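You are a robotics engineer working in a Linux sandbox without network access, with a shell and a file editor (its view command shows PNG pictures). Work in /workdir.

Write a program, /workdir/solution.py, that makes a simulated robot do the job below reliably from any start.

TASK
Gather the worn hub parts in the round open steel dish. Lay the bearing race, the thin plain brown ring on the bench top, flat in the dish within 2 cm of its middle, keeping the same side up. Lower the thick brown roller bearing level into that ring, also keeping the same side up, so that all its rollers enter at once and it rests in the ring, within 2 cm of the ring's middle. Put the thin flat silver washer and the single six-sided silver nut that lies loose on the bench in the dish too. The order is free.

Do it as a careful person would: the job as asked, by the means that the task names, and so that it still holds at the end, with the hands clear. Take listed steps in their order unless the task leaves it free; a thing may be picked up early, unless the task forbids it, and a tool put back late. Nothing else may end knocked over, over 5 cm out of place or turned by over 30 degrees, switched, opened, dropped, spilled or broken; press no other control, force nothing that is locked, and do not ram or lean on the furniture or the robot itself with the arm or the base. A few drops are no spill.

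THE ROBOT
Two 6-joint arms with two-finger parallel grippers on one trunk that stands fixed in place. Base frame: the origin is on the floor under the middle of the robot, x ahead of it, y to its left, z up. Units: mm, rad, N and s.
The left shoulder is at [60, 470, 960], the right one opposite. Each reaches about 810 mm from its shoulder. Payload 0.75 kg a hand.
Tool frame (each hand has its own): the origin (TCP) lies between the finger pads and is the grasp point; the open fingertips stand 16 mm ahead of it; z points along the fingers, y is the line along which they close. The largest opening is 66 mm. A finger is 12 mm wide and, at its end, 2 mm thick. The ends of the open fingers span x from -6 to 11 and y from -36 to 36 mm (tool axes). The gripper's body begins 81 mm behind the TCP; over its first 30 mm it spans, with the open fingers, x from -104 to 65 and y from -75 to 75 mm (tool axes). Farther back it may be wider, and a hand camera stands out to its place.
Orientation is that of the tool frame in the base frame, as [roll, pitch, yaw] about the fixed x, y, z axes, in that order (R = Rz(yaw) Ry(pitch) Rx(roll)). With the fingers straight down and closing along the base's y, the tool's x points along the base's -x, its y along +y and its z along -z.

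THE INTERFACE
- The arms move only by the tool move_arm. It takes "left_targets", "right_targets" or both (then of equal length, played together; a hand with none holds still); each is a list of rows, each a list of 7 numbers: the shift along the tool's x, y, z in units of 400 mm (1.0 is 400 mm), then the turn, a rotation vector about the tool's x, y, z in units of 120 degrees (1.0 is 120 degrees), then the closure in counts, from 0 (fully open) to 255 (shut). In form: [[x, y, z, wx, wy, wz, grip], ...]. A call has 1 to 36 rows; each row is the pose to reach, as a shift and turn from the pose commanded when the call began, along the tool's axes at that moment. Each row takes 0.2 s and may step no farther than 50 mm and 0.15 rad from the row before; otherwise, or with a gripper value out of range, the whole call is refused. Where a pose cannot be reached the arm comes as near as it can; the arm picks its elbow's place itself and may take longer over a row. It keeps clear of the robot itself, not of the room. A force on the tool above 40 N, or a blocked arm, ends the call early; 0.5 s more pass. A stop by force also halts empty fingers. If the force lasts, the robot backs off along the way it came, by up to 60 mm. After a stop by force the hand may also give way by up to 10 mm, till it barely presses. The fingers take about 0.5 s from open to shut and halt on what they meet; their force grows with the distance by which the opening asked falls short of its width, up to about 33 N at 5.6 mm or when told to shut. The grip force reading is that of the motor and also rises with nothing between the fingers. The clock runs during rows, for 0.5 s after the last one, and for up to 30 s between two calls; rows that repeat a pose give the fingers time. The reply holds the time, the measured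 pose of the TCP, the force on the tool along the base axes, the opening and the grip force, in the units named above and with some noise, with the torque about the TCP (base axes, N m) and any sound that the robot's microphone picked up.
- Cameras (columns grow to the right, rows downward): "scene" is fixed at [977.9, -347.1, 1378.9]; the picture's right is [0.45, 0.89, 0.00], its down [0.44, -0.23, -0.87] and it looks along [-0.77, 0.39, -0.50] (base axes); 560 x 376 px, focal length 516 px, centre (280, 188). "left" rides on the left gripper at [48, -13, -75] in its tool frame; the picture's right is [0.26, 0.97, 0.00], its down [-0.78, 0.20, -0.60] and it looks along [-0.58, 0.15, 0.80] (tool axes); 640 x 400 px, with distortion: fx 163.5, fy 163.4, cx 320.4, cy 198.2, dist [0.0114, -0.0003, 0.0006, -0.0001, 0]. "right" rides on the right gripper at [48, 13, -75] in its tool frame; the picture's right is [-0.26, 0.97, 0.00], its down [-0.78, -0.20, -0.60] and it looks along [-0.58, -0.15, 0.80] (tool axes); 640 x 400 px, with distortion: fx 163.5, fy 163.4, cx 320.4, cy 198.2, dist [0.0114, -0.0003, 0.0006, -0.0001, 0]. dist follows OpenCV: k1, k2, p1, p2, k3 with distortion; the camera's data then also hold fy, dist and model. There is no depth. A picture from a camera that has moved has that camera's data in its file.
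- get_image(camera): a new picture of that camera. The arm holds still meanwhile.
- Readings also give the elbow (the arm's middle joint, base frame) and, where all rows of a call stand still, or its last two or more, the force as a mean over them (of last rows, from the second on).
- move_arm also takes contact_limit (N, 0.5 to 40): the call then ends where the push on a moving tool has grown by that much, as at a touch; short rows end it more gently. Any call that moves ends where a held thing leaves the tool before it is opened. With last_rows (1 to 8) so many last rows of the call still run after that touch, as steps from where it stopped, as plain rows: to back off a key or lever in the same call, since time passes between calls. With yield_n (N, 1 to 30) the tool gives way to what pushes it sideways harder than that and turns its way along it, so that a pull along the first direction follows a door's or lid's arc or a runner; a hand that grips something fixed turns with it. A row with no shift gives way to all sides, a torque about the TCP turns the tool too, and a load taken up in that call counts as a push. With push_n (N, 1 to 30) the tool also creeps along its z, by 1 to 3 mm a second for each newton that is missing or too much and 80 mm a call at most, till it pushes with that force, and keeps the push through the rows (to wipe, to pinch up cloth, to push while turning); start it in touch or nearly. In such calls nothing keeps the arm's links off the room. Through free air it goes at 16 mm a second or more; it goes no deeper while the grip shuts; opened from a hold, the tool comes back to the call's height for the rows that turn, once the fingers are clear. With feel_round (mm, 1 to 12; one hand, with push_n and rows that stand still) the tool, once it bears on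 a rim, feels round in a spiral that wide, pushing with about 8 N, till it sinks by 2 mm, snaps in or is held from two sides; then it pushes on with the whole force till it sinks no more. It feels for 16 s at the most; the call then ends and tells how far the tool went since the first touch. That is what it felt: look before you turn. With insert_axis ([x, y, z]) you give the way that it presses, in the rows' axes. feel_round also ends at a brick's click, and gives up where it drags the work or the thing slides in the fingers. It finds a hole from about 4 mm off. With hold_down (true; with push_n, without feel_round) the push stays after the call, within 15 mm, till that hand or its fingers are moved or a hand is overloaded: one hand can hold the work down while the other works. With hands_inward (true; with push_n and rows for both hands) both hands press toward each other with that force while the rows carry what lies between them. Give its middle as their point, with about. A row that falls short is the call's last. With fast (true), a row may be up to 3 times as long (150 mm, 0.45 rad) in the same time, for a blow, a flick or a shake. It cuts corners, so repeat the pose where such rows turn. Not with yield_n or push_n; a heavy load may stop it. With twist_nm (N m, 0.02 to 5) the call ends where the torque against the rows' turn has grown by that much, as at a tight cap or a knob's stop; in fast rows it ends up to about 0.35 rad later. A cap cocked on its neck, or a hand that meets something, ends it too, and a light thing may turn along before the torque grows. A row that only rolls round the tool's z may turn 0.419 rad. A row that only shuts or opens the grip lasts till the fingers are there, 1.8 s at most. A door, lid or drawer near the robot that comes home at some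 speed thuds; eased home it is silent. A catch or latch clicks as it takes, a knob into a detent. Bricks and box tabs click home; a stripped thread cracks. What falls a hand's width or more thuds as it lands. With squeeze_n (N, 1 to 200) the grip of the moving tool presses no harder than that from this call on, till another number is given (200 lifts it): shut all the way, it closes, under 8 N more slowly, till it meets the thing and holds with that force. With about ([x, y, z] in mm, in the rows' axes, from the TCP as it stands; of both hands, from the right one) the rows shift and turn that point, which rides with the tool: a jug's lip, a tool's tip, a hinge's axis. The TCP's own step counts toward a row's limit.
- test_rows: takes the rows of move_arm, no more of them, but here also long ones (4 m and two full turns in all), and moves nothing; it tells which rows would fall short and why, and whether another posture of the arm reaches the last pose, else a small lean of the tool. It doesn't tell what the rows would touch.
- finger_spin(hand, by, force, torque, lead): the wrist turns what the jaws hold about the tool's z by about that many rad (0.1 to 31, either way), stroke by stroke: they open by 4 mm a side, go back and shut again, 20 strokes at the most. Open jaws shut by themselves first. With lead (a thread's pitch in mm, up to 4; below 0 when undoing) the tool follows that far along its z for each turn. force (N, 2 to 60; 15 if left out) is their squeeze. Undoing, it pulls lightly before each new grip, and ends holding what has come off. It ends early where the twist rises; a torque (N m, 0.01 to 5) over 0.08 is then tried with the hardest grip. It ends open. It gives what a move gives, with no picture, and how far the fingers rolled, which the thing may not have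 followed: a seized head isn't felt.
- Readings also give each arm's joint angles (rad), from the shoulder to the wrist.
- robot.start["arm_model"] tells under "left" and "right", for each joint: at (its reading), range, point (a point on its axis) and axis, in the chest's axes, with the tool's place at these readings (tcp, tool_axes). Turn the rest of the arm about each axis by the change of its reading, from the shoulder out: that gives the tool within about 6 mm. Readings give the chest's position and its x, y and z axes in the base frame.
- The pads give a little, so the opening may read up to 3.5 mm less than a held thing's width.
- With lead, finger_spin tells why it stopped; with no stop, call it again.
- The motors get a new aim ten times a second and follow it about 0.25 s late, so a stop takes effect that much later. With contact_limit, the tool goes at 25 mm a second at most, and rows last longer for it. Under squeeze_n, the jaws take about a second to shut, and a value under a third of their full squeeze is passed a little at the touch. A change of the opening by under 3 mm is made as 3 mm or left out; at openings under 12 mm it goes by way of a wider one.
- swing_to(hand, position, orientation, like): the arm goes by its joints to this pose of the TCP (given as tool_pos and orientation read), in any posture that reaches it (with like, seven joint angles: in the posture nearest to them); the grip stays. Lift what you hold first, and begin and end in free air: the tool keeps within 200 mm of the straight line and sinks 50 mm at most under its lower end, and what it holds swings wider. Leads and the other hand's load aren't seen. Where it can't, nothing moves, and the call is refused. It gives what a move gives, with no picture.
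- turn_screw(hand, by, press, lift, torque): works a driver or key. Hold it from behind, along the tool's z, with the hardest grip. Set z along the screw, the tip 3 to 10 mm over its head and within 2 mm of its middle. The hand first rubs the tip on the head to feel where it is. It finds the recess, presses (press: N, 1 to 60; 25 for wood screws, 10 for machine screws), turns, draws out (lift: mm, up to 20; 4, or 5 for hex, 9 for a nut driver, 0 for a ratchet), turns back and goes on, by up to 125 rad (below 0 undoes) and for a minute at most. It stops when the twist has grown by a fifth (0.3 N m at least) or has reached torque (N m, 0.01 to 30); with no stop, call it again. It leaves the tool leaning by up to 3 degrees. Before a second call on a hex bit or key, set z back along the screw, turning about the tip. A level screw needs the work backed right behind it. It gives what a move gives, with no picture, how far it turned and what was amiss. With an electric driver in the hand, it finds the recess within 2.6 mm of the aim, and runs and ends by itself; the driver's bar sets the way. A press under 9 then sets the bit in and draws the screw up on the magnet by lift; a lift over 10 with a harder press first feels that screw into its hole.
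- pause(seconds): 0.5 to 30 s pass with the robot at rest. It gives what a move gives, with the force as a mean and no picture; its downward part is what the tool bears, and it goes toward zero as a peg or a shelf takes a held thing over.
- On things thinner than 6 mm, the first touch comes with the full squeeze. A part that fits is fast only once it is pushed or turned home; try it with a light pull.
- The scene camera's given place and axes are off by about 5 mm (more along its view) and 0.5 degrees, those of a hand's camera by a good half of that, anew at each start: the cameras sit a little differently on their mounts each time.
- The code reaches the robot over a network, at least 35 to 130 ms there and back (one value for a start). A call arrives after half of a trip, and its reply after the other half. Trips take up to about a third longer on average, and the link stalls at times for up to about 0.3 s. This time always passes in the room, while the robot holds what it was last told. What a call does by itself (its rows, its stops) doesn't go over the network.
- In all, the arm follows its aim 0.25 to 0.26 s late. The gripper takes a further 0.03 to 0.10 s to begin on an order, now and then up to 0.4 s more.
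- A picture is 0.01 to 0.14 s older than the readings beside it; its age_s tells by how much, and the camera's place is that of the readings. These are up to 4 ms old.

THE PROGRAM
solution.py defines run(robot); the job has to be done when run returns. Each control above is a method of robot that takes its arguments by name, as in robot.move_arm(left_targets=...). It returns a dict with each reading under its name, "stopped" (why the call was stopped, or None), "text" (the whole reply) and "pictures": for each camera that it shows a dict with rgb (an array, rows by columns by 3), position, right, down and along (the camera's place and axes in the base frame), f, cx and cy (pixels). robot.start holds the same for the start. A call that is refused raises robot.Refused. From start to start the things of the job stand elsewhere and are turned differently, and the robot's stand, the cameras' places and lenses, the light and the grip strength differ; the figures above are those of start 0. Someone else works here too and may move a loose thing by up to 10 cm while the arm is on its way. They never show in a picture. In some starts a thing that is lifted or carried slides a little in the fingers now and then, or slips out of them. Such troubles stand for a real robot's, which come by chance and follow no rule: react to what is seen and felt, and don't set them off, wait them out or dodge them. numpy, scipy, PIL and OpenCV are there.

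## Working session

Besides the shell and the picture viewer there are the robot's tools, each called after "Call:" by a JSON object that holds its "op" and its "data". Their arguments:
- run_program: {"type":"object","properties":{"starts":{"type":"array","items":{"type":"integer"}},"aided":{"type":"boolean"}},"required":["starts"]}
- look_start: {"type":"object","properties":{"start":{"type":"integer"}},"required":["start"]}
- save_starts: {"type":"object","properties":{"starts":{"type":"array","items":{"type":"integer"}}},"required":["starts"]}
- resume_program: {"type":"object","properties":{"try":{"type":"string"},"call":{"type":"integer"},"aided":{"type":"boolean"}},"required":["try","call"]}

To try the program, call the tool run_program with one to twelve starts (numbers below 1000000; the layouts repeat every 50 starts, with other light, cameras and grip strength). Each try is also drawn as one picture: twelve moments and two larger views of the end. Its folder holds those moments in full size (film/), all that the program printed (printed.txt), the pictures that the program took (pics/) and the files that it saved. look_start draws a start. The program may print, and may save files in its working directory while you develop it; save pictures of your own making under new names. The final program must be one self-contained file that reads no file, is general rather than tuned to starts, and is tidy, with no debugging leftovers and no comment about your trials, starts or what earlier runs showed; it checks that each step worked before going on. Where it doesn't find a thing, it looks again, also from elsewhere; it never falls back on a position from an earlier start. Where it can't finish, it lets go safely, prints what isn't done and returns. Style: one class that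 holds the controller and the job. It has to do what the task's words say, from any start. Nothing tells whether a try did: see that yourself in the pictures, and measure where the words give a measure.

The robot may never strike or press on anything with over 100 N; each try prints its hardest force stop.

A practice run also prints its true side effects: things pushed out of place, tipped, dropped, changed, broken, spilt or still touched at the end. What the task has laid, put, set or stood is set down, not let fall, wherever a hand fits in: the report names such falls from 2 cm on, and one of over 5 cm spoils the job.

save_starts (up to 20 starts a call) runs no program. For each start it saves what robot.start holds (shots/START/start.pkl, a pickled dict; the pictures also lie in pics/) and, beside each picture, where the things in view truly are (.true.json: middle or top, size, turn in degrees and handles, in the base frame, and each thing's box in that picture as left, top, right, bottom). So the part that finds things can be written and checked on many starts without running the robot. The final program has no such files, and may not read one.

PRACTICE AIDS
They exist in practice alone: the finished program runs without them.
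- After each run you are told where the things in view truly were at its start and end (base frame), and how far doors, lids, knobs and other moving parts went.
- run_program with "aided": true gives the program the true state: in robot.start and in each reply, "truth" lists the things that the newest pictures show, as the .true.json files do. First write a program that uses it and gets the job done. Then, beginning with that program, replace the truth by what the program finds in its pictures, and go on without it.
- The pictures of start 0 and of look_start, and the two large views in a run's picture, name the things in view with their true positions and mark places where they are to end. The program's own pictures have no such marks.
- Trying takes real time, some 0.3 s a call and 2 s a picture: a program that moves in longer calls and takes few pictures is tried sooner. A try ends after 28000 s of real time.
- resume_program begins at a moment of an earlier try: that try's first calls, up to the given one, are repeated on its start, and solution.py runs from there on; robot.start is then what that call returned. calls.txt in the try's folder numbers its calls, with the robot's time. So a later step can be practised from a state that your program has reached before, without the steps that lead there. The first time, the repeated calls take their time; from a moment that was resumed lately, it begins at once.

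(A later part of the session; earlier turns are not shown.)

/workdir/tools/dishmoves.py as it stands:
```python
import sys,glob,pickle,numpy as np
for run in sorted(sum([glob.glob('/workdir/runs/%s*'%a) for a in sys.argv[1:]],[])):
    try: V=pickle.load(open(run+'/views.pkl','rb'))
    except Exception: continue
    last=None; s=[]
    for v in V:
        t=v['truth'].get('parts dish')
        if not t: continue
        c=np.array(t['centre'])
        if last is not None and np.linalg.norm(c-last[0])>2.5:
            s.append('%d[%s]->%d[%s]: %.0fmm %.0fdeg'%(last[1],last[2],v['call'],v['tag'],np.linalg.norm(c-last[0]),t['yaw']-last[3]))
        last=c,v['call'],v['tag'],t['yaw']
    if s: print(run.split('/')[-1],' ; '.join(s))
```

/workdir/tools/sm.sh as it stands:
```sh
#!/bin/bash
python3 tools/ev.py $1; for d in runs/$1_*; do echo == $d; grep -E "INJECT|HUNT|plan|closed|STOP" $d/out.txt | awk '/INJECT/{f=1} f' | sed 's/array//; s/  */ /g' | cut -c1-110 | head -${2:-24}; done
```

```bash
cd /workdir && grep -nE '=====|HUNT|RIM|plan|STOP|SOUND' runs/053_start302/out.txt | cut -c1-200; python3 tools/dishmoves.py 053; grep -n "log(" core.py | cut -c1-170
```

```text
14:       ===== washer 1 False
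15:       plan washer 4.94 ('right', array([6., 6.]), '0.2 4.7')
34:   STOP 26 move_arm stopped in row 8 (right hand): the held thing left the tool; the commanded pose is now the measured one
47:   HUNT washer [ 392.4 -126.9  900. ] 0 TRUE [393.0, -125.0, 901.0] 0 [900.0, 902.0]
48:       ===== washer 2 False
49:       plan washer 7.17 ('right', array([20.,  6.]), '0.5 4.7')
79:       ===== nut 1 False
80:       plan nut 7.95 ('right', array([27., 27.]), '1.4 6.5')
109:       ===== race 1 False
110:       plan race 3.70 ('right', array([13., 13.]), '0.3 3.4')
125:   STOP 82 move_arm stopped in row 12 (right hand): the held thing left the tool; the commanded pose is now the measured one
141:   HUNT race [359.6 -88.2 900. ] 0 TRUE [360.0, -86.0, 907.0] 0 [900.0, 914.0]
142:       ===== race 2 False
143:       plan race 3.25 ('right', array([13., 13.]), '0.3 2.9')
179:       ===== bearing 1 False
180:       plan bearing 1.05 ('right', array([20., 20.]), '0.5 0.5')
195:       RIM DROP bearing 64.49
326:   HUNT bearing [462.1 -71.2 914. ] 0 TRUE [440.0, -157.0, 926.0] 74 [885.0, 966.0]
327:       ===== bearing 2 False
328:       plan bearing 8.80 ('left', array([39., 39.]), '7.4 1.4')
466:   HUNT bearing None  TRUE [440.0, -157.0, 926.0] 74 [885.0, 966.0]
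467:       ===== bearing 3 False
580:   HUNT bearing None  TRUE [440.0, -157.0, 926.0] 74 [885.0, 966.0]
581:       ===== bearing 9 False
694:   HUNT bearing [ 443.7 -152.4  922.3] 73 TRUE [440.0, -157.0, 926.0] 74 [885.0, 966.0]
695:       ===== bearing 10 False
696:       plan bearing inf None
697:       plan bearing inf None
698:       ===== bearing 11 False
699:       plan bearing inf None
700:       plan bearing inf None
701:       ===== bearing 12 False
702:       plan bearing inf None
703:       plan bearing inf None
146:    grey = np.log(view.rgb.mean(2, dtype=np.float32) + 12)
297:    red, green, blue = cv2.split(np.log(rgb.astype(np.float32) + 12))
864:        log("find", name, reach, best[0], best[1] and best[1].p, best[1] and slope_of(best[1]))
932:            log("grip", name, score, R.T @ (seen.p - part.p), np.degrees(turn_of(R.T @ seen.R)))
1052:        log("plan", name, best[0], best[1] and (best[1].hand, np.degrees(np.arccos([-best[1].grip.R[2, 2], -best[2].grip.R[2, 2]])), "%.1f %.1f" % (best[1].cost, bes
1067:        log("turn", name, ["%.1f %.1f" % (a.cost, b.cost) for _, a, b in pairs])
1145:            log("closed", self.width(hand), self.reply[hand + "_grip_force"], self.pose(hand).p - p)
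1197:        log("before", self.pose(hand).p - p)
1199:        log("down", self.pose(hand).p - p)
1277:                log("on edge", self.pose(hand).p - end, self.width(hand))
1320:            log("=====", "bearing" if aside else name, tries[name], aside)
```

View /workdir/runs/053_start302/film.png

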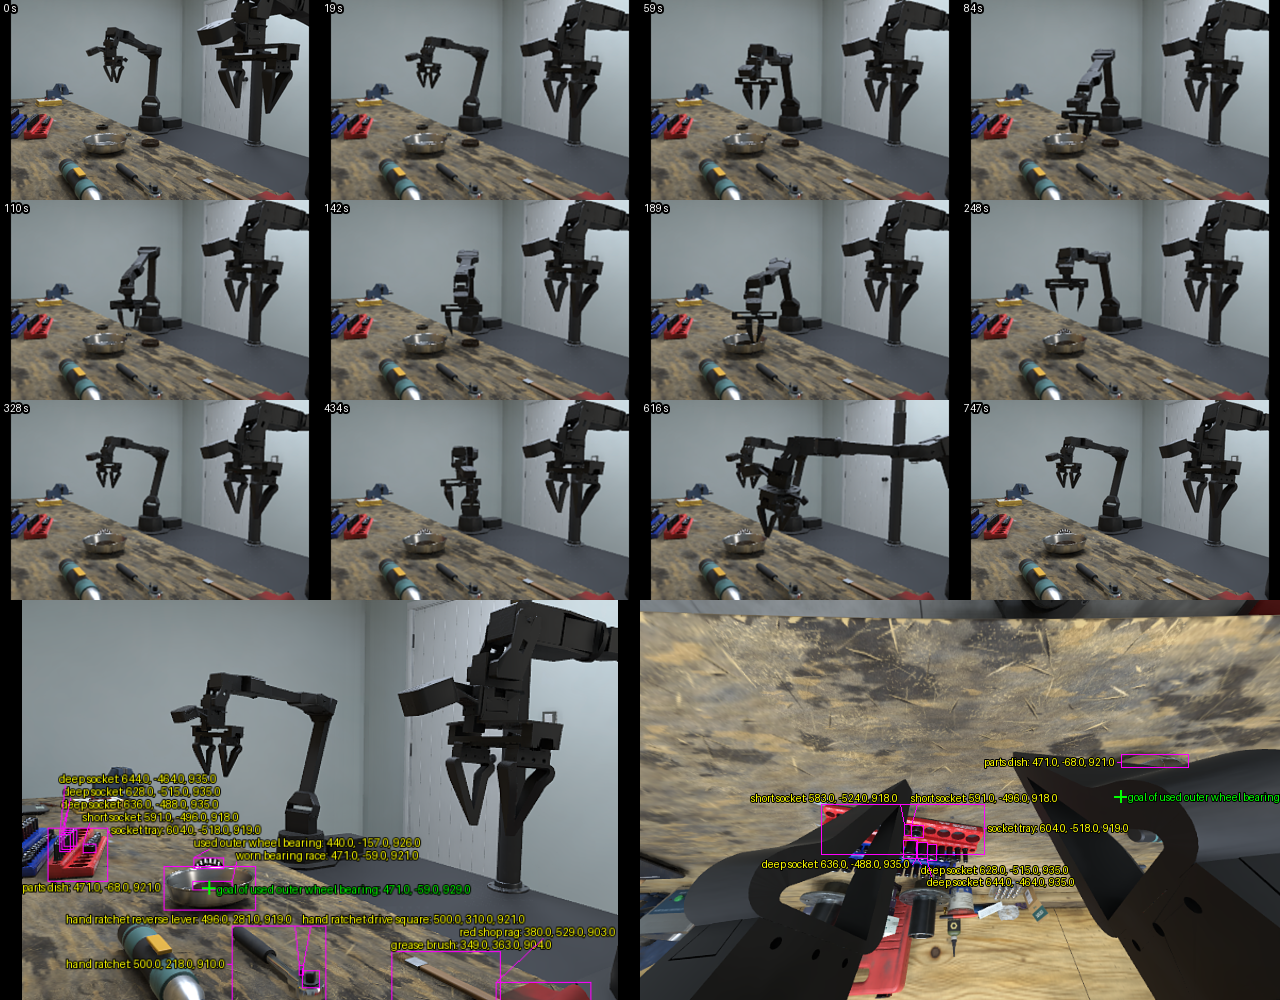

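Call:
{"op": "run_program", "data": {"starts": [353,354,355,356,357,358,359,360], "aided": true}}

```text
start 353: the program ran to its end; ended at 525 s after 197 calls; force stops 0; side effects: old bearing tipped; picture: runs/054_start353/film.png
truly, at the start (base frame, mm): worn bearing race middle [414.0, 53.0, 907.0], turned 3.0 degrees; dish top [478.0, -98.0, 914.0], turned 17.0 degrees; used outer wheel bearing middle [378.0, -250.0, 908.0], turned 122.0 degrees; flat washer middle [279.0, -129.0, 901.0], turned 150.0 degrees; parts dish middle [478.0, -98.0, 921.0], turned 17.0 degrees; large hex nut middle [320.0, -150.0, 905.0], turned -90.0 degrees; grease brush middle [349.0, 413.0, 904.0], turned -89.0 degrees; red shop rag middle [380.0, 579.0, 903.0], its own corners [[261.0, 694.0, 901.0], [266.0, 467.0, 901.0], [499.0, 468.0, 901.0], [500.0, 694.0, 901.0]], 97% lying open; hub dust cap middle [560.0, 580.0, 920.0], turned -90.0 degrees; cordless ratchet drive square middle [630.0, 400.0, 931.0], turned to 0.0 degrees (shut 0.0, open 360.0); hand ratchet middle [500.0, 268.0, 910.0], turned -90.0 degrees; cordless ratchet reverse lever middle [626.0, 369.0, 929.0], turned to -30.0 degrees (shut -30.0, open 30.0); hub dust cap middle [580.0, 670.0, 920.0], turned -90.0 degrees; short socket middle [591.0, -446.0, 918.0], turned -103.0 degrees; cordless ratchet middle [630.0, 289.0, 921.0], turned 100.0 degrees; short socket middle [583.0, -474.0, 918.0], turned -105.0 degrees
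truly, at the end (base frame, mm): worn bearing race middle [479.0, -94.0, 921.0], turned -25.0 degrees; dish top [478.0, -99.0, 914.0], turned 17.0 degrees; used outer wheel bearing middle [426.0, -180.0, 926.0], turned 141.0 degrees; parts dish middle [478.0, -99.0, 921.0], turned 17.0 degrees; grease brush middle [349.0, 413.0, 904.0], turned -89.0 degrees; hand ratchet middle [500.0, 268.0, 910.0], turned -90.0 degrees; short socket middle [583.0, -474.0, 918.0], turned -105.0 degrees; short socket middle [574.0, -500.0, 918.0], turned -109.0 degrees; short socket middle [591.0, -446.0, 918.0], turned -103.0 degrees; short socket middle [568.0, -524.0, 918.0], turned -35.0 degrees; cordless ratchet reverse lever middle [626.0, 369.0, 929.0], turned to -30.0 degrees (shut -30.0, open 30.0); cordless ratchet drive square middle [630.0, 400.0, 931.0], turned to 0.0 degrees (shut 0.0, open 360.0); socket tray middle [604.0, -468.0, 919.0], turned -105.0 degrees; deep socket middle [618.0, -492.0, 935.0], turned -85.0 degrees; deep socket middle [628.0, -465.0, 935.0], turned -113.0 degrees; deep socket middle [636.0, -438.0, 935.0], turned -83.0 degrees
truly, parts that move: cordless ratchet drive square turns from 0 (shut) to 360 (open) degrees: 0 at the start, 0 to 0 on the way, 0 at the end; cordless ratchet reverse lever turns from -30 (shut) to 30 (open) degrees: -30 at the start, -30 to -30 on the way, -30 at the end; cordless ratchet trigger slides from 0 (shut) to 4 (open) mm: -0 at the start, -0 to -0 on the way, -0 at the end; hand ratchet drive square turns from 0 (shut) to 360 (open) degrees: -0 at the start, -0 to -0 on the way, -0 at the end; hand ratchet reverse lever turns from -30 (shut) to 30 (open) degrees: -30 at the start, -30 to -30 on the way, -30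 at the end
Not in place: bearing

start 354: the program ran to its end; ended at 415 s after 185 calls; force stops 0; side effects: none; picture: runs/054_start354/film.png
truly, at the start (base frame, mm): worn bearing race middle [500.0, 160.0, 907.0], turned -90.0 degrees; dish top [583.0, 12.0, 914.0], turned 116.0 degrees; used outer wheel bearing middle [532.0, -249.0, 908.0], turned -83.0 degrees; flat washer middle [386.0, 111.0, 901.0], turned -29.0 degrees; parts dish middle [583.0, 12.0, 921.0], turned 116.0 degrees; large hex nut middle [420.0, -50.0, 905.0], turned -90.0 degrees; hand ratchet middle [600.0, 368.0, 910.0], turned -90.0 degrees; grease brush middle [449.0, 513.0, 904.0], turned -89.0 degrees
truly, at the end (base frame, mm): worn bearing race middle [583.0, 6.0, 921.0], turned 37.0 degrees; dish top [583.0, 15.0, 914.0], turned 117.0 degrees; used outer wheel bearing middle [584.0, 7.0, 926.0], turned 77.0 degrees; flat washer middle [551.0, 46.0, 915.0], turned -26.0 degrees; parts dish middle [583.0, 15.0, 921.0], turned 117.0 degrees; large hex nut middle [622.0, 39.0, 919.0], turned -19.0 degrees; grease brush middle [449.0, 513.0, 904.0], turned -89.0 degrees; hand ratchet drive square middle [600.0, 460.0, 921.0], turned to -0.0 degrees (shut 0.0, open 360.0); hand ratchet middle [600.0, 368.0, 910.0], turned -90.0 degrees; red shop rag middle [480.0, 679.0, 903.0], its own corners [[361.0, 794.0, 901.0], [366.0, 567.0, 901.0], [599.0, 568.0, 901.0], [600.0, 794.0, 901.0]], 97% lying open; short socket middle [654.0, -466.0, 917.0], turned -107.0 degrees; short socket middle [649.0, -486.0, 917.0], turned -131.0 degrees; short socket middle [643.0, -506.0, 917.0], turned -111.0 degrees; short socket middle [660.0, -445.0, 917.0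], turned -139.0 degrees; short socket middle [668.0, -424.0, 918.0], turned -35.0 degrees; short socket middle [674.0, -400.0, 918.0], turned -109.0 degrees
truly, parts that move: hand ratchet reverse lever turns from -30 (shut) to 30 (open) degrees: -30 at the start, -30 to -30 on the way, -30 at the end; hand ratchet drive square turns from 0 (shut) to 360 (open) degrees: -0 at the start, -0 to -0 on the way, -0 at the end; cordless ratchet trigger slides from 0 (shut) to 4 (open) mm: -0 at the start, -0 to -0 on the way, -0 at the end; universal joint head turns from -28 (shut) to 28 (open) degrees: 13 at the start, 13 to 13 on the way, 13 at the end; cordless ratchet drive square turns from 0 (shut) to 360 (open) degrees: 0 at the start, 0 to 0 on the way, 0 at the end
All parts are in the dish.

start 355: the program ran to its end; ended at 394 s after 175 calls; force stops 0; side effects: none; picture: runs/054_start355/film.png
truly, at the start (base frame, mm): worn bearing race middle [468.0, 108.0, 907.0], turned -123.0 degrees; dish top [457.0, -48.0, 914.0], turned 83.0 degrees; used outer wheel bearing middle [355.0, -248.0, 908.0], turned 155.0 degrees; flat washer middle [316.0, 82.0, 901.0], turned 87.0 degrees; parts dish middle [457.0, -48.0, 921.0], turned 83.0 degrees; large hex nut middle [320.0, -100.0, 905.0], turned -90.0 degrees; hand ratchet middle [500.0, 318.0, 910.0], turned -90.0 degrees; battery pack middle [630.0, 199.0, 921.0], turned 97.0 degrees; short socket middle [591.0, -396.0, 918.0], turned -103.0 degrees; short socket middle [583.0, -424.0, 918.0], turned -105.0 degrees; grease brush middle [349.0, 463.0, 904.0], turned -89.0 degrees; hand ratchet drive square middle [500.0, 410.0, 921.0], turned to -0.0 degrees (shut 0.0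, open 360.0); short socket middle [574.0, -450.0, 918.0], turned -109.0 degrees; deep socket middle [658.0, -321.0, 935.0], turned 95.0 degrees; deep socket middle [652.0, -342.0, 935.0], turned 25.0 degrees; deep socket middle [664.0, -300.0, 935.0], turned 15.0 degrees
truly, at the end (base frame, mm): worn bearing race middle [457.0, -54.0, 921.0], turned 175.0 degrees; dish top [457.0, -47.0, 914.0], turned 83.0 degrees; used outer wheel bearing middle [457.0, -54.0, 926.0], turned 173.0 degrees; flat washer middle [491.0, -14.0, 915.0], turned 61.0 degrees; parts dish middle [457.0, -47.0, 921.0], turned 83.0 degrees; large hex nut middle [448.0, -2.0, 919.0], turned -28.0 degrees; hand ratchet middle [500.0, 318.0, 910.0], turned -90.0 degrees; short socket middle [568.0, -474.0, 918.0], turned -35.0 degrees; short socket middle [560.0, -495.0, 917.0], turned -139.0 degrees; short socket middle [574.0, -450.0, 918.0], turned -109.0 degrees; short socket middle [554.0, -516.0, 917.0], turned -107.0 degrees; short socket middle [583.0, -424.0, 918.0], turned -105.0 degrees; short socket middle [591.0, -396.0, 918.0], turned -103.0 degrees; socket tray middle [604.0, -418.0, 919.0], turned -105.0 degrees; deep socket middle [618.0, -442.0, 935.0], turned -85.0 degrees; deep socket middle [628.0, -415.0, 935.0], turned -113.0 degrees
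truly, parts that move: hand ratchet drive square turns from 0 (shut) to 360 (open) degrees: -0 at the start, -0 to -0 on the way, -0 at the end; universal joint head turns from -28 (shut) to 28 (open) degrees: 13 at the start, 13 to 13 on the way, 13 at the end; cordless ratchet trigger slides from 0 (shut) to 4 (open) mm: -0 at the start, -0 to -0 on the way, -0 at the end; hand ratchet reverse lever turns from -30 (shut) to 30 (open) degrees: -30 at the start, -30 to -30 on the way, -30 at the end; cordless ratchet reverse lever turns from -30 (shut) to 30 (open) degrees: -30 at the start, -30 to -30 on the way, -30 at the end; cordless ratchet drive square turns from 0 (shut) to 360 (open) degrees: 0 at the start, 0 to 0 on the way, 0 at the end
All parts are in the dish.

start 356: the program ran to its end; ended at 375 s after 172 calls; force stops 0; side effects: none; picture: runs/054_start356/film.png
truly, at the start (base frame, mm): worn bearing race middle [436.0, 7.0, 907.0], turned 79.0 degrees; dish top [488.0, -136.0, 914.0], turned -162.0 degrees; used outer wheel bearing middle [461.0, -410.0, 908.0], turned -106.0 degrees; flat washer middle [320.0, -74.0, 901.0], turned -48.0 degrees; parts dish middle [488.0, -136.0, 921.0], turned -162.0 degrees; large hex nut middle [370.0, -200.0, 905.0], turned -90.0 degrees; red shop rag middle [430.0, 529.0, 903.0], its own corners [[311.0, 644.0, 901.0], [316.0, 417.0, 901.0], [549.0, 418.0, 901.0], [550.0, 644.0, 901.0]], 97% lying open; grease brush middle [399.0, 363.0, 904.0], turned -89.0 degrees; hand ratchet drive square middle [550.0, 310.0, 921.0], turned to -0.0 degrees (shut 0.0, open 360.0); hub dust cap middle [610.0, 530.0, 920.0], turned -90.0 degrees; hub dust cap middle [630.0, 620.0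, 920.0], turned -90.0 degrees; hand ratchet middle [550.0, 218.0, 910.0], turned -90.0 degrees
truly, at the end (base frame, mm): worn bearing race middle [488.0, -126.0, 921.0], turned 77.0 degrees; dish top [488.0, -136.0, 914.0], turned -163.0 degrees; used outer wheel bearing middle [488.0, -126.0, 926.0], turned -46.0 degrees; flat washer middle [479.0, -179.0, 915.0], turned -31.0 degrees; parts dish middle [488.0, -136.0, 921.0], turned -163.0 degrees; large hex nut middle [533.0, -124.0, 919.0], turned -105.0 degrees; grease brush middle [399.0, 363.0, 904.0], turned -89.0 degrees; red shop rag middle [430.0, 529.0, 903.0], its own corners [[311.0, 644.0, 901.0], [316.0, 417.0, 901.0], [549.0, 418.0, 901.0], [550.0, 644.0, 901.0]], 97% lying open; hand ratchet drive square middle [550.0, 310.0, 921.0], turned to -0.0 degrees (shut 0.0, open 360.0); hand ratchet middle [550.0, 218.0, 910.0], turned -90.0 degrees; hub dust cap middle [610.0, 530.0, 920.0], turned -90.0 degrees; short socket middle [641.0, -496.0, 918.0], turned -103.0 degrees; short socket middle [633.0, -524.0, 918.0], turned -105.0 degrees; short socket middle [624.0, -550.0, 918.0], turned -109.0 degrees; cordless ratchet drive square middle [680.0, 350.0, 931.0], turned to 0.0 degrees (shut 0.0, open 360.0); short socket middle [604.0, -616.0, 917.0], turned -107.0 degrees
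truly, parts that move: hand ratchet drive square turns from 0 (shut) to 360 (open) degrees: -0 at the start, -0 to -0 on the way, -0 at the end; hand ratchet reverse lever turns from -30 (shut) to 30 (open) degrees: -30 at the start, -30 to -30 on the way, -30 at the end; cordless ratchet trigger slides from 0 (shut) to 4 (open) mm: -0 at the start, -0 to -0 on the way, -0 at the end; cordless ratchet drive square turns from 0 (shut) to 360 (open) degrees: 0 at the start, 0 to 0 on the way, 0 at the end; cordless ratchet reverse lever turns from -30 (shut) to 30 (open) degrees: -30 at the start, -30 to -30 on the way, -30 at the end
All parts are in the dish.

start 357: the program ran to its end; ended at 662 s after 267 calls; force stops 1, the hardest at 40 N; side effects: none; picture: runs/054_start357/film.png
truly, at the start (base frame, mm): worn bearing race middle [359.0, 43.0, 907.0], turned 1.0 degrees; dish top [460.0, -80.0, 914.0], turned -90.0 degrees; used outer wheel bearing middle [331.0, -320.0, 908.0], turned 83.0 degrees; flat washer middle [287.0, -108.0, 901.0], turned 148.0 degrees; parts dish middle [460.0, -80.0, 921.0], turned -90.0 degrees; large hex nut middle [320.0, -150.0, 905.0], turned -90.0 degrees; grease brush middle [348.0, 413.0, 904.0], turned -89.0 degrees; red shop rag middle [380.0, 579.0, 903.0], its own corners [[261.0, 694.0, 901.0], [266.0, 467.0, 901.0], [499.0, 468.0, 901.0], [500.0, 694.0, 901.0]], 97% lying open; hub dust cap middle [560.0, 580.0, 920.0], turned -90.0 degrees; cordless ratchet drive square middle [630.0, 400.0, 931.0], turned to 0.0 degrees (shut 0.0, open 360.0); hand ratchet middle [500.0, 268.0, 910.0], turned -90.0 degrees; cordless ratchet reverse lever middle [626.0, 369.0, 929.0], turned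 to -30.0 degrees (shut -30.0, open 30.0); hub dust cap middle [580.0, 670.0, 920.0], turned -90.0 degrees; cordless ratchet middle [630.0, 289.0, 921.0], turned 100.0 degrees; cordless ratchet trigger middle [630.0, 240.0, 946.0], slid to -0.0 (shut 0.0, open 4.0); short socket middle [591.0, -446.0, 918.0], turned -103.0 degrees
truly, at the end (base frame, mm): worn bearing race middle [471.0, -76.0, 921.0], turned -15.0 degrees; dish top [460.0, -80.0, 914.0], turned -90.0 degrees; used outer wheel bearing middle [471.0, -76.0, 927.0], turned 80.0 degrees; parts dish middle [460.0, -80.0, 921.0], turned -90.0 degrees; large hex nut middle [415.0, -79.0, 919.0], turned -132.0 degrees; grease brush middle [348.0, 413.0, 904.0], turned -89.0 degrees; red shop rag middle [380.0, 579.0, 903.0], its own corners [[261.0, 694.0, 901.0], [266.0, 467.0, 901.0], [499.0, 468.0, 901.0], [500.0, 694.0, 901.0]], 97% lying open; hand ratchet middle [500.0, 268.0, 910.0], turned -90.0 degrees; short socket middle [583.0, -474.0, 918.0], turned -105.0 degrees; short socket middle [575.0, -500.0, 918.0], turned -109.0 degrees; short socket middle [591.0, -446.0, 918.0], turned -103.0 degrees; short socket middle [568.0, -524.0, 918.0], turned -35.0 degrees; socket tray middle [604.0, -468.0, 919.0], turned -105.0 degrees; cordless ratchet reverse lever middle [626.0, 369.0, 929.0], turned to -30.0 degrees (shut -30.0, open 30.0); cordless ratchet drive square middle [630.0, 400.0, 931.0], turned to 0.0 degrees (shut 0.0, open 360.0); deep socket middle [619.0, -492.0, 935.0], turned -85.0 degrees
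truly, parts that move: cordless ratchet drive square turns from 0 (shut) to 360 (open) degrees: 0 at the start, 0 to 0 on the way, 0 at the end; cordless ratchet reverse lever turns from -30 (shut) to 30 (open) degrees: -30 at the start, -30 to -30 on the way, -30 at the end; cordless ratchet trigger slides from 0 (shut) to 4 (open) mm: -0 at the start, -0 to -0 on the way, -0 at the end; hand ratchet reverse lever turns from -30 (shut) to 30 (open) degrees: -30 at the start, -30 to -30 on the way, -30 at the end; hand ratchet drive square turns from 0 (shut) to 360 (open) degrees: -0 at the start, -0 to -0 on the way, -0 at the end; universal joint head turns from -28 (shut) to 28 (open) degrees: 13 at the start, 13 to 13 on the way, 13 at the end
All parts are in the dish.

start 358: the program ran to its end; ended at 422 s after 158 calls; force stops 0; side effects: old bearing tipped; picture: runs/054_start358/film.png
truly, at the start (base frame, mm): worn bearing race middle [336.0, 223.0, 907.0], turned -2.0 degrees; dish top [460.0, 120.0, 914.0], turned -90.0 degrees; used outer wheel bearing middle [434.0, -30.0, 908.0], turned -54.0 degrees; flat washer middle [271.0, 134.0, 901.0], turned 102.0 degrees; parts dish middle [460.0, 120.0, 921.0], turned -90.0 degrees; large hex nut middle [320.0, 50.0, 905.0], turned -90.0 degrees; hand ratchet middle [500.0, 468.0, 910.0], turned -90.0 degrees; short socket middle [543.0, -406.0, 917.0], turned -111.0 degrees; short socket middle [549.0, -386.0, 917.0], turned -131.0 degrees; short socket middle [554.0, -366.0, 917.0], turned -107.0 degrees; short socket middle [560.0, -345.0, 917.0], turned -139.0 degrees; battery pack middle [630.0, 349.0, 921.0], turned 97.0 degrees; short socket middle [568.0, -324.0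, 918.0], turned -35.0 degrees; cordless ratchet trigger middle [630.0, 440.0, 946.0], slid to -0.0 (shut 0.0, open 4.0); grease brush middle [348.0, 613.0, 904.0], turned -89.0 degrees; short socket middle [575.0, -300.0, 918.0], turned -109.0 degrees
truly, at the end (base frame, mm): worn bearing race middle [462.0, 108.0, 921.0], turned 21.0 degrees; dish top [460.0, 120.0, 914.0], turned -90.0 degrees; used outer wheel bearing middle [443.0, 27.0, 926.0], turned -21.0 degrees; flat washer middle [440.0, 158.0, 915.0], turned 105.0 degrees; parts dish middle [460.0, 120.0, 921.0], turned -90.0 degrees; large hex nut middle [508.0, 120.0, 919.0], turned -29.0 degrees; hand ratchet middle [500.0, 468.0, 910.0], turned -90.0 degrees; short socket middle [543.0, -406.0, 917.0], turned -111.0 degrees; short socket middle [549.0, -386.0, 917.0], turned -131.0 degrees; short socket middle [554.0, -366.0, 917.0], turned -107.0 degrees; short socket middle [560.0, -345.0, 917.0], turned -139.0 degrees; short socket middle [568.0, -324.0, 918.0], turned -35.0 degrees; short socket middle [575.0, -300.0, 918.0], turned -109.0 degrees; short socket middle [583.0, -274.0, 918.0], turned -105.0 degrees; deep socket middle [619.0, -292.0, 935.0], turned -85.0 degrees; short socket middle [591.0, -246.0, 918.0], turned -103.0 degrees
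truly, parts that move: cordless ratchet trigger slides from 0 (shut) to 4 (open) mm: -0 at the start, -0 to -0 on the way, -0 at the end; hand ratchet reverse lever turns from -30 (shut) to 30 (open) degrees: -30 at the start, -30 to -30 on the way, -30 at the end
Not in place: bearing

start 359: the program ran to its end; ended at 288 s after 150 calls; force stops 0; side effects: none; picture: runs/054_start359/film.png
truly, at the start (base frame, mm): worn bearing race middle [472.0, -30.0, 907.0], turned -123.0 degrees; dish top [426.0, -183.0, 914.0], turned 177.0 degrees; used outer wheel bearing middle [444.0, -315.0, 908.0], turned -64.0 degrees; flat washer middle [268.0, -96.0, 901.0], turned -47.0 degrees; parts dish middle [426.0, -183.0, 921.0], turned 177.0 degrees; large hex nut middle [320.0, -200.0, 905.0], turned -90.0 degrees; red shop rag middle [380.0, 529.0, 903.0], its own corners [[261.0, 644.0, 901.0], [266.0, 417.0, 901.0], [499.0, 418.0, 901.0], [500.0, 644.0, 901.0]], 97% lying open; grease brush middle [349.0, 363.0, 904.0], turned -89.0 degrees; hand ratchet drive square middle [500.0, 310.0, 921.0], turned to -0.0 degrees (shut 0.0, open 360.0); hub dust cap middle [560.0, 530.0, 920.0], turned -90.0 degrees; short socket middle [591.0, -496.0, 918.0], turned -103.0 degrees; short socket middle [583.0, -524.0, 918.0], turned -105.0 degrees; short socket middle [574.0, -550.0, 918.0], turned -109.0 degrees; deep socket middle [644.0, -464.0, 935.0], turned 65.0 degrees; deep socket middle [652.0, -442.0, 935.0], turned 25.0 degrees; short socket middle [568.0, -574.0, 918.0], turned -35.0 degrees
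truly, at the end (base frame, mm): worn bearing race middle [423.0, -171.0, 921.0], turned -144.0 degrees; dish top [426.0, -183.0, 914.0], turned 176.0 degrees; used outer wheel bearing middle [423.0, -171.0, 926.0], turned -95.0 degrees; flat washer middle [416.0, -225.0, 915.0], turned -31.0 degrees; parts dish middle [426.0, -183.0, 921.0], turned 176.0 degrees; large hex nut middle [473.0, -176.0, 919.0], turned -102.0 degrees; grease brush middle [349.0, 363.0, 904.0], turned -89.0 degrees; red shop rag middle [380.0, 529.0, 903.0], its own corners [[261.0, 644.0, 901.0], [266.0, 417.0, 901.0], [499.0, 418.0, 901.0], [500.0, 644.0, 901.0]], 97% lying open; hand ratchet drive square middle [500.0, 310.0, 921.0], turned to -0.0 degrees (shut 0.0, open 360.0); hand ratchet middle [500.0, 218.0, 910.0], turned -90.0 degrees; hub dust cap middle [560.0, 530.0, 920.0], turned -90.0 degrees; short socket middle [591.0, -496.0, 918.0], turned -103.0 degrees; short socket middle [583.0, -524.0, 918.0], turned -105.0 degrees; short socket middle [574.0, -550.0, 918.0], turned -109.0 degrees; short socket middle [568.0, -574.0, 918.0], turned -35.0 degrees; socket tray middle [604.0, -518.0, 919.0], turned -105.0 degrees
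truly, parts that move: hand ratchet drive square turns from 0 (shut) to 360 (open) degrees: -0 at the start, -0 to -0 on the way, -0 at the end; cordless ratchet drive square turns from 0 (shut) to 360 (open) degrees: 0 at the start, 0 to 0 on the way, 0 at the end; hand ratchet reverse lever turns from -30 (shut) to 30 (open) degrees: -30 at the start, -30 to -30 on the way, -30 at the end; cordless ratchet trigger slides from 0 (shut) to 4 (open) mm: -0 at the start, -0 to -0 on the way, -0 at the end; cordless ratchet reverse lever turns from -30 (shut) to 30 (open) degrees: -30 at the start, -30 to -30 on the way, -30 at the end
All parts are in the dish.

start 360: the program ran to its end; ended at 765 s after 276 calls; force stops 8, the hardest at 40 N; side effects: none; picture: runs/054_start360/film.png
truly, at the start (base frame, mm): worn bearing race middle [450.0, 60.0, 907.0], turned -90.0 degrees; dish top [503.0, -70.0, 914.0], turned 90.0 degrees; used outer wheel bearing middle [457.0, -217.0, 908.0], turned 118.0 degrees; flat washer middle [332.0, -26.0, 901.0], turned -38.0 degrees; parts dish middle [503.0, -70.0, 921.0], turned 90.0 degrees; large hex nut middle [370.0, -150.0, 905.0], turned -90.0 degrees; hand ratchet middle [550.0, 268.0, 910.0], turned -90.0 degrees; grease brush middle [398.0, 413.0, 904.0], turned -89.0 degrees
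truly, at the end (base frame, mm): worn bearing race middle [465.0, 27.0, 907.0], turned -76.0 degrees; dish top [506.0, -71.0, 914.0], turned 91.0 degrees; used outer wheel bearing middle [457.0, -217.0, 908.0], turned 118.0 degrees; flat washer middle [486.0, -109.0, 915.0], turned -13.0 degrees; parts dish middle [506.0, -71.0, 921.0], turned 91.0 degrees; large hex nut middle [555.0, -70.0, 919.0], turned -96.0 degrees; short socket middle [625.0, -500.0, 918.0], turned -109.0 degrees; short socket middle [633.0, -474.0, 918.0], turned -105.0 degrees; short socket middle [618.0, -524.0, 918.0], turned -35.0 degrees; short socket middle [610.0, -545.0, 917.0], turned -139.0 degrees; short socket middle [641.0, -446.0, 918.0], turned -103.0 degrees; short socket middle [604.0, -566.0, 917.0], turned -107.0 degrees; short socket middle [599.0, -586.0, 917.0], turned -131.0 degrees; socket tray middle [654.0, -468.0, 919.0], turned -105.0 degrees; deep socket middle [669.0, -492.0, 935.0], turned -85.0 degrees; deep socket middle [678.0, -465.0, 935.0], turned -113.0 degrees
truly, parts that move: hand ratchet reverse lever turns from -30 (shut) to 30 (open) degrees: -30 at the start, -30 to -30 on the way, -30 at the end; hand ratchet drive square turns from 0 (shut) to 360 (open) degrees: -0 at the start, -0 to -0 on the way, -0 at the end; cordless ratchet trigger slides from 0 (shut) to 4 (open) mm: -0 at the start, -0 to -0 on the way, -0 at the end; cordless ratchet reverse lever turns from -30 (shut) to 30 (open) degrees: -30 at the start, -30 to -30 on the way, -30 at the end; cordless ratchet drive square turns from 0 (shut) to 360 (open) degrees: 0 at the start, 0 to 0 on the way, 0 at the end
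Not in place: race, bearing
```

```bash
cd /workdir && for s in 353 354 355 356 357 358 359 360; do echo "#### $s"; grep -E '=====|HUNT|RIM|plan|turn |on edge|STOP|SOUND|closed' runs/054_start$s/out.txt | awk '/===== race/{f=1} f' | sed 's/the commanded pose.*//; s/^ *//' | cut -c1-130; done; python3 tools/dishmoves.py 054
```

```text
#### 353
===== race 1 False
plan race 3.13 ('right', array([27., 27.]), '0.7 2.4')
closed 5.70 22.20 [-0.   0.5 -0.1]
RIM DROP race 60.63
HUNT race [437.6 -33.5 928.6] 65 TRUE [433.0, -28.0, 931.0] 61 [888.0, 975.0]
===== race 2 False
plan race 7.75 ('right', array([39., 39.]), '3.1 4.7')
closed 6.50 21.80 [-0.3  0.6  1.9]
===== bearing 1 False
plan bearing 0.68 ('right', array([13., 13.]), '0.3 0.3')
closed 55.90 21.70 [-0.5 -0.   0.5]
RIM DROP bearing 71.73
HUNT bearing [ 431.6 -175.4  923.2] 73 TRUE [426.0, -180.0, 926.0] 74 [889.0, 962.0]
===== bearing 2 False
plan bearing inf None
plan bearing inf None
===== bearing 3 False
plan bearing inf None
plan bearing inf None
===== bearing 4 False
plan bearing inf None
plan bearing inf None
===== bearing 5 False
plan bearing inf None
plan bearing inf None
===== bearing 6 False
plan bearing inf None
plan bearing inf None
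===== bearing 7 False
plan bearing inf None
plan bearing inf None
===== bearing 8 False
plan bearing inf None
plan bearing inf None
===== bearing 9 False
plan bearing inf None
plan bearing inf None
===== bearing 10 False
plan bearing inf None
plan bearing inf None
===== bearing 11 False
plan bearing inf None
plan bearing inf None
===== bearing 12 False
plan bearing inf None
plan bearing inf None
#### 354
===== race 1 False
plan race 8.36 ('left', array([45., 45.]), '2.4 6.0')
closed 7.20 28.20 [-0.5  0.1 -0.4]
RIM DROP race 65.65
HUNT race [539.6 115.8 900. ] 0 TRUE [539.0, 116.0, 907.0] 0 [900.0, 914.0]
===== race 2 False
plan race 8.45 ('left', array([45., 45.]), '2.4 6.0')
closed 6.40 27.60 [ 0.4  0.1 -0.7]
===== bearing 1 False
plan bearing 5.61 ('right', array([45., 45.]), '2.4 3.2')
closed 55.60 27.40 [ 0.2 -0.8 -0.6]
RIM DROP bearing 66.44
HUNT bearing [569.3 -67.8 923.2] 68 TRUE [567.0, -73.0, 926.0] 68 [892.0, 959.0]
===== bearing 2 False
plan bearing 13.90 ('right', array([45., 45.]), '10.0 3.9')
closed 55.80 27.70 [ 1.  -1.1  0.7]
#### 355
===== race 1 False
plan race 4.24 ('left', array([33., 33.]), '1.2 3.1')
closed 5.90 27.80 [ 1.   0.4 -0.1]
RIM DROP race 61.87
HUNT race [465.9  45.  925. ] 49 TRUE [465.0, 44.0, 929.0] 49 [896.0, 963.0]
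===== race 2 False
plan race 4.55 ('left', array([33., 33.]), '1.2 3.4')
closed 6.10 27.90 [ 1.  -1.8  0.4]
===== bearing 1 False
plan bearing 0.89 ('right', array([13., 13.]), '0.3 0.6')
closed 55.20 28.10 [-0.7  0.7  0.2]
RIM DROP bearing 73.17
HUNT bearing [ 409.8 -132.9  900. ] 0 TRUE [409.0, -137.0, 908.0] 0 [900.0, 917.0]
===== bearing 2 False
plan bearing 0.85 ('right', array([13., 13.]), '0.3 0.5')
closed 55.60 27.90 [ 0.7  0.6 -1.1]
#### 356
===== race 1 False
plan race 4.85 ('right', array([20., 20.]), '0.5 4.3')
closed 6.10 30.00 [ 1.8  0.1 -2.3]
RIM DROP race 63.69
HUNT race [446.7 -52.1 924. ] 51 TRUE [446.0, -50.0, 929.0] 48 [891.0, 966.0]
===== race 2 False
plan race 6.18 ('right', array([27., 27.]), '1.9 4.3')
closed 6.50 30.10 [-0.9 -0.5  1.4]
===== bearing 1 False
plan bearing 0.46 ('right', array([6., 6.]), '0.2 0.3')
closed 55.50 29.80 [1.3 0.5 1.3]
RIM DROP bearing 62.74
HUNT flipped bearing [ 473.6 -272.4  900. ] 0 TRUE [474.0, -273.0, 908.0] 180 [900.0, 917.0]
===== bearing 2 False
turn flipped bearing ['2.7 0.9', 'inf 2.5']
closed 55.10 30.50 [0.5 0.7 1.3]
on edge [ 1.5  0.1 -1.5] 55.10
HUNT bearing [ 460.6 -397.6  900. ] 0 TRUE [460.0, -398.0, 908.0] 0 [900.0, 917.0]
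===== bearing 3 False
plan bearing 0.51 ('right', array([6., 6.]), '0.2 0.4')
closed 55.90 29.70 [-0.6  0.1 -0.9]
#### 357
===== race 1 False
plan race 2.57 ('right', array([20., 20.]), '0.5 2.0')
closed 5.80 33.20 [ 0.7  0.6 -0.5]
RIM DROP race 68.91
HUNT race [404.3 -10.6 924. ] 50 TRUE [401.0, -5.0, 929.0] 47 [891.0, 967.0]
===== race 2 False
plan race 4.12 ('right', array([27., 27.]), '1.9 2.2')
closed 5.40 33.10 [0.1 0.2 3. ]
===== bearing 1 False
plan bearing 0.74 ('right', array([13., 13.]), '0.3 0.4')
===== bearing 2 False
plan bearing 0.85 ('right', array([13., 13.]), '0.4 0.4')
closed 55.80 32.80 [ 0.1  0.7 -0.6]
RIM DROP bearing 70.93
HUNT bearing [ 419.2 -156.2  921.8] 63 TRUE [413.0, -159.0, 925.0] 63 [886.0, 965.0]
===== bearing 3 False
plan bearing 2.80 ('right', array([13., 13.]), '2.4 0.4')
STOP 207 move_arm stopped in row 3 (right hand): the arm was blocked (hand on something outside); 
HUNT bearing [456.3 -63.7 914. ] 0 TRUE [413.0, -159.0, 925.0] 63 [886.0, 965.0]
===== bearing 4 False
plan bearing 0.81 ('right', array([13., 13.]), '0.4 0.4')
===== bearing 5 False
plan bearing 12.12 ('right', array([20., 20.]), '11.6 0.5')
===== bearing 6 False
plan bearing 6.08 ('right', array([33., 33.]), '5.2 0.9')
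===== bearing 7 False
plan bearing 6.28 ('right', array([13., 13.]), '5.9 0.4')
HUNT bearing [ 419.  -156.2  921.8] 62 TRUE [413.0, -159.0, 925.0] 63 [886.0, 965.0]
===== bearing 8 False
plan bearing 8.63 ('right', array([6., 6.]), '4.7 3.9')
closed 55.80 32.80 [ 0.  -0.6 -1.6]
STOP 252 move_arm stopped in row 4 (right hand): the force on the tool passed its limit at 40 N (the readings are from after the s
#### 358
===== race 1 False
plan race 4.46 ('left', array([6., 6.]), '0.2 4.3')
closed 6.50 33.00 [0.3 0.2 0.7]
RIM DROP race 64.90
HUNT race [404.2 184.8 927.9] 55 TRUE [403.0, 189.0, 931.0] 54 [890.0, 972.0]
===== race 2 False
plan race 5.89 ('left', array([20., 20.]), '0.9 5.0')
closed 6.50 33.00 [ 0.1  0.9 -2.1]
===== bearing 1 False
plan bearing 1.41 ('left', array([27., 27.]), '0.7 0.7')
closed 55.00 33.20 [ 0.8  0.6 -1. ]
RIM DROP bearing 60.60
HUNT bearing [443.   33.3 923.4] 73 TRUE [443.0, 27.0, 926.0] 74 [886.0, 965.0]
===== bearing 2 False
plan bearing inf None
plan bearing inf None
===== bearing 3 False
plan bearing inf None
plan bearing inf None
===== bearing 4 False
plan bearing inf None
plan bearing inf None
===== bearing 5 False
plan bearing inf None
plan bearing inf None
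===== bearing 6 False
plan bearing inf None
plan bearing inf None
===== bearing 7 False
plan bearing inf None
plan bearing inf None
===== bearing 8 False
plan bearing inf None
plan bearing inf None
===== bearing 9 False
plan bearing inf None
plan bearing inf None
===== bearing 10 False
plan bearing inf None
plan bearing inf None
===== bearing 11 False
plan bearing inf None
plan bearing inf None
===== bearing 12 False
plan bearing inf None
plan bearing inf None
#### 359
===== race 1 False
plan race 4.81 ('right', array([20., 20.]), '0.6 4.2')
closed 6.50 33.00 [ 0.8  0.9 -1.9]
RIM DROP race 71.67
HUNT race [462.  -85.4 900. ] 0 TRUE [462.0, -86.0, 907.0] 0 [900.0, 914.0]
===== race 2 False
plan race 3.67 ('right', array([6., 6.]), '0.9 2.7')
closed 6.10 33.30 [ 0.8 -0.3  0.2]
===== bearing 1 False
plan bearing 0.62 ('right', array([6., 6.]), '0.5 0.2')
closed 55.40 33.50 [ 0.6 -1.2 -0.2]
RIM DROP bearing 73.91
HUNT bearing [ 445.1 -286.6  900. ] 0 TRUE [445.0, -289.0, 908.0] 0 [900.0, 917.0]
===== bearing 2 False
plan bearing 2.53 ('right', array([20., 20.]), '2.0 0.5')
closed 55.40 32.80 [ 1.2 -0.4 -0.8]
#### 360
===== race 1 False
plan race 5.60 ('right', array([33., 33.]), '1.1 4.5')
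closed 6.50 32.70 [ 1.9 -0.6 -2.7]
RIM DROP race 59.24
HUNT race [463.4   7.9 926.6] 55 TRUE [463.0, 10.0, 930.0] 53 [893.0, 967.0]
===== race 2 False
plan race 13.07 ('left', array([39., 39.]), '5.5 7.6')
STOP 140 move_arm stopped in row 10 (right hand): the force on the tool passed its limit at 40 N (the readings are from after the 
HUNT race [463.8  28.5 900. ] 0 TRUE [465.0, 27.0, 907.0] 0 [900.0, 914.0]
===== race 3 False
plan race 5.35 ('right', array([33., 33.]), '0.9 4.5')
STOP 143 move_arm stopped in row 7 (right hand): the force on the tool passed its limit at 40 N (the readings are from after the s
STOP 146 move_arm stopped in row 8 (right hand): the force on the tool passed its limit at 40 N (the readings are from after the s
HUNT race [463.6  28.4 900. ] 0 TRUE [465.0, 27.0, 907.0] 0 [900.0, 914.0]
===== race 4 False
plan race 6.89 ('right', array([39., 39.]), '1.3 5.6')
STOP 162 move_arm stopped in row 6 (right hand): the force on the tool passed its limit at 40 N (the readings are from after the s
STOP 163 move_arm stopped in row 8 (right hand): the force on the tool passed its limit at 40 N (the readings are from after the s
STOP 164 move_arm stopped in row 9 (right hand): the force on the tool passed its limit at 40 N (the readings are from after the s
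STOP 170 move_arm stopped in row 9 (right hand): the force on the tool passed its limit at 40 N (the readings are from after the s
STOP 171 move_arm stopped in row 6 (right hand): the force on the tool passed its limit at 40 N (the readings are from after the s
HUNT race [463.6  28.4 900. ] 0 TRUE [465.0, 27.0, 907.0] 0 [900.0, 914.0]
===== race 5 False
plan race 10.15 ('left', array([39., 39.]), '2.1 8.1')
HUNT race [463.8  28.5 900. ] 0 TRUE [465.0, 27.0, 907.0] 0 [900.0, 914.0]
===== race 6 False
plan race 10.59 ('left', array([39., 39.]), '2.0 8.6')
HUNT race [463.8  28.4 900. ] 0 TRUE [465.0, 27.0, 907.0] 0 [900.0, 914.0]
===== race 7 False
plan race 10.39 ('left', array([39., 39.]), '2.0 8.4')
HUNT race [463.8  28.3 900. ] 0 TRUE [465.0, 27.0, 907.0] 0 [900.0, 914.0]
===== race 8 False
plan race 10.36 ('left', array([39., 39.]), '2.0 8.4')
HUNT race [463.8  28.5 900. ] 0 TRUE [465.0, 27.0, 907.0] 0 [900.0, 914.0]
===== race 9 False
plan race 10.29 ('left', array([39., 39.]), '2.0 8.3')
HUNT race [463.4  28.6 900. ] 0 TRUE [465.0, 27.0, 907.0] 0 [900.0, 914.0]
===== race 10 False
plan race 10.54 ('left', array([39., 39.]), '2.0 8.5')
HUNT race [463.6  28.5 900. ] 0 TRUE [465.0, 27.0, 907.0] 0 [900.0, 914.0]
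===== race 11 False
plan race 10.62 ('left', array([39., 39.]), '2.0 8.6')
HUNT race [463.5  28.6 900. ] 0 TRUE [465.0, 27.0, 907.0] 0 [900.0, 914.0]
===== race 12 False
plan race 10.67 ('left', array([39., 39.]), '2.0 8.6')
HUNT race [463.6  28.6 900. ] 0 TRUE [465.0, 27.0, 907.0] 0 [900.0, 914.0]
054_start354 35[put washer]->42[confirm washer]: 3mm 1deg
054_start360 132[hunt race]->135[hunt race]: 3mm 1deg
```

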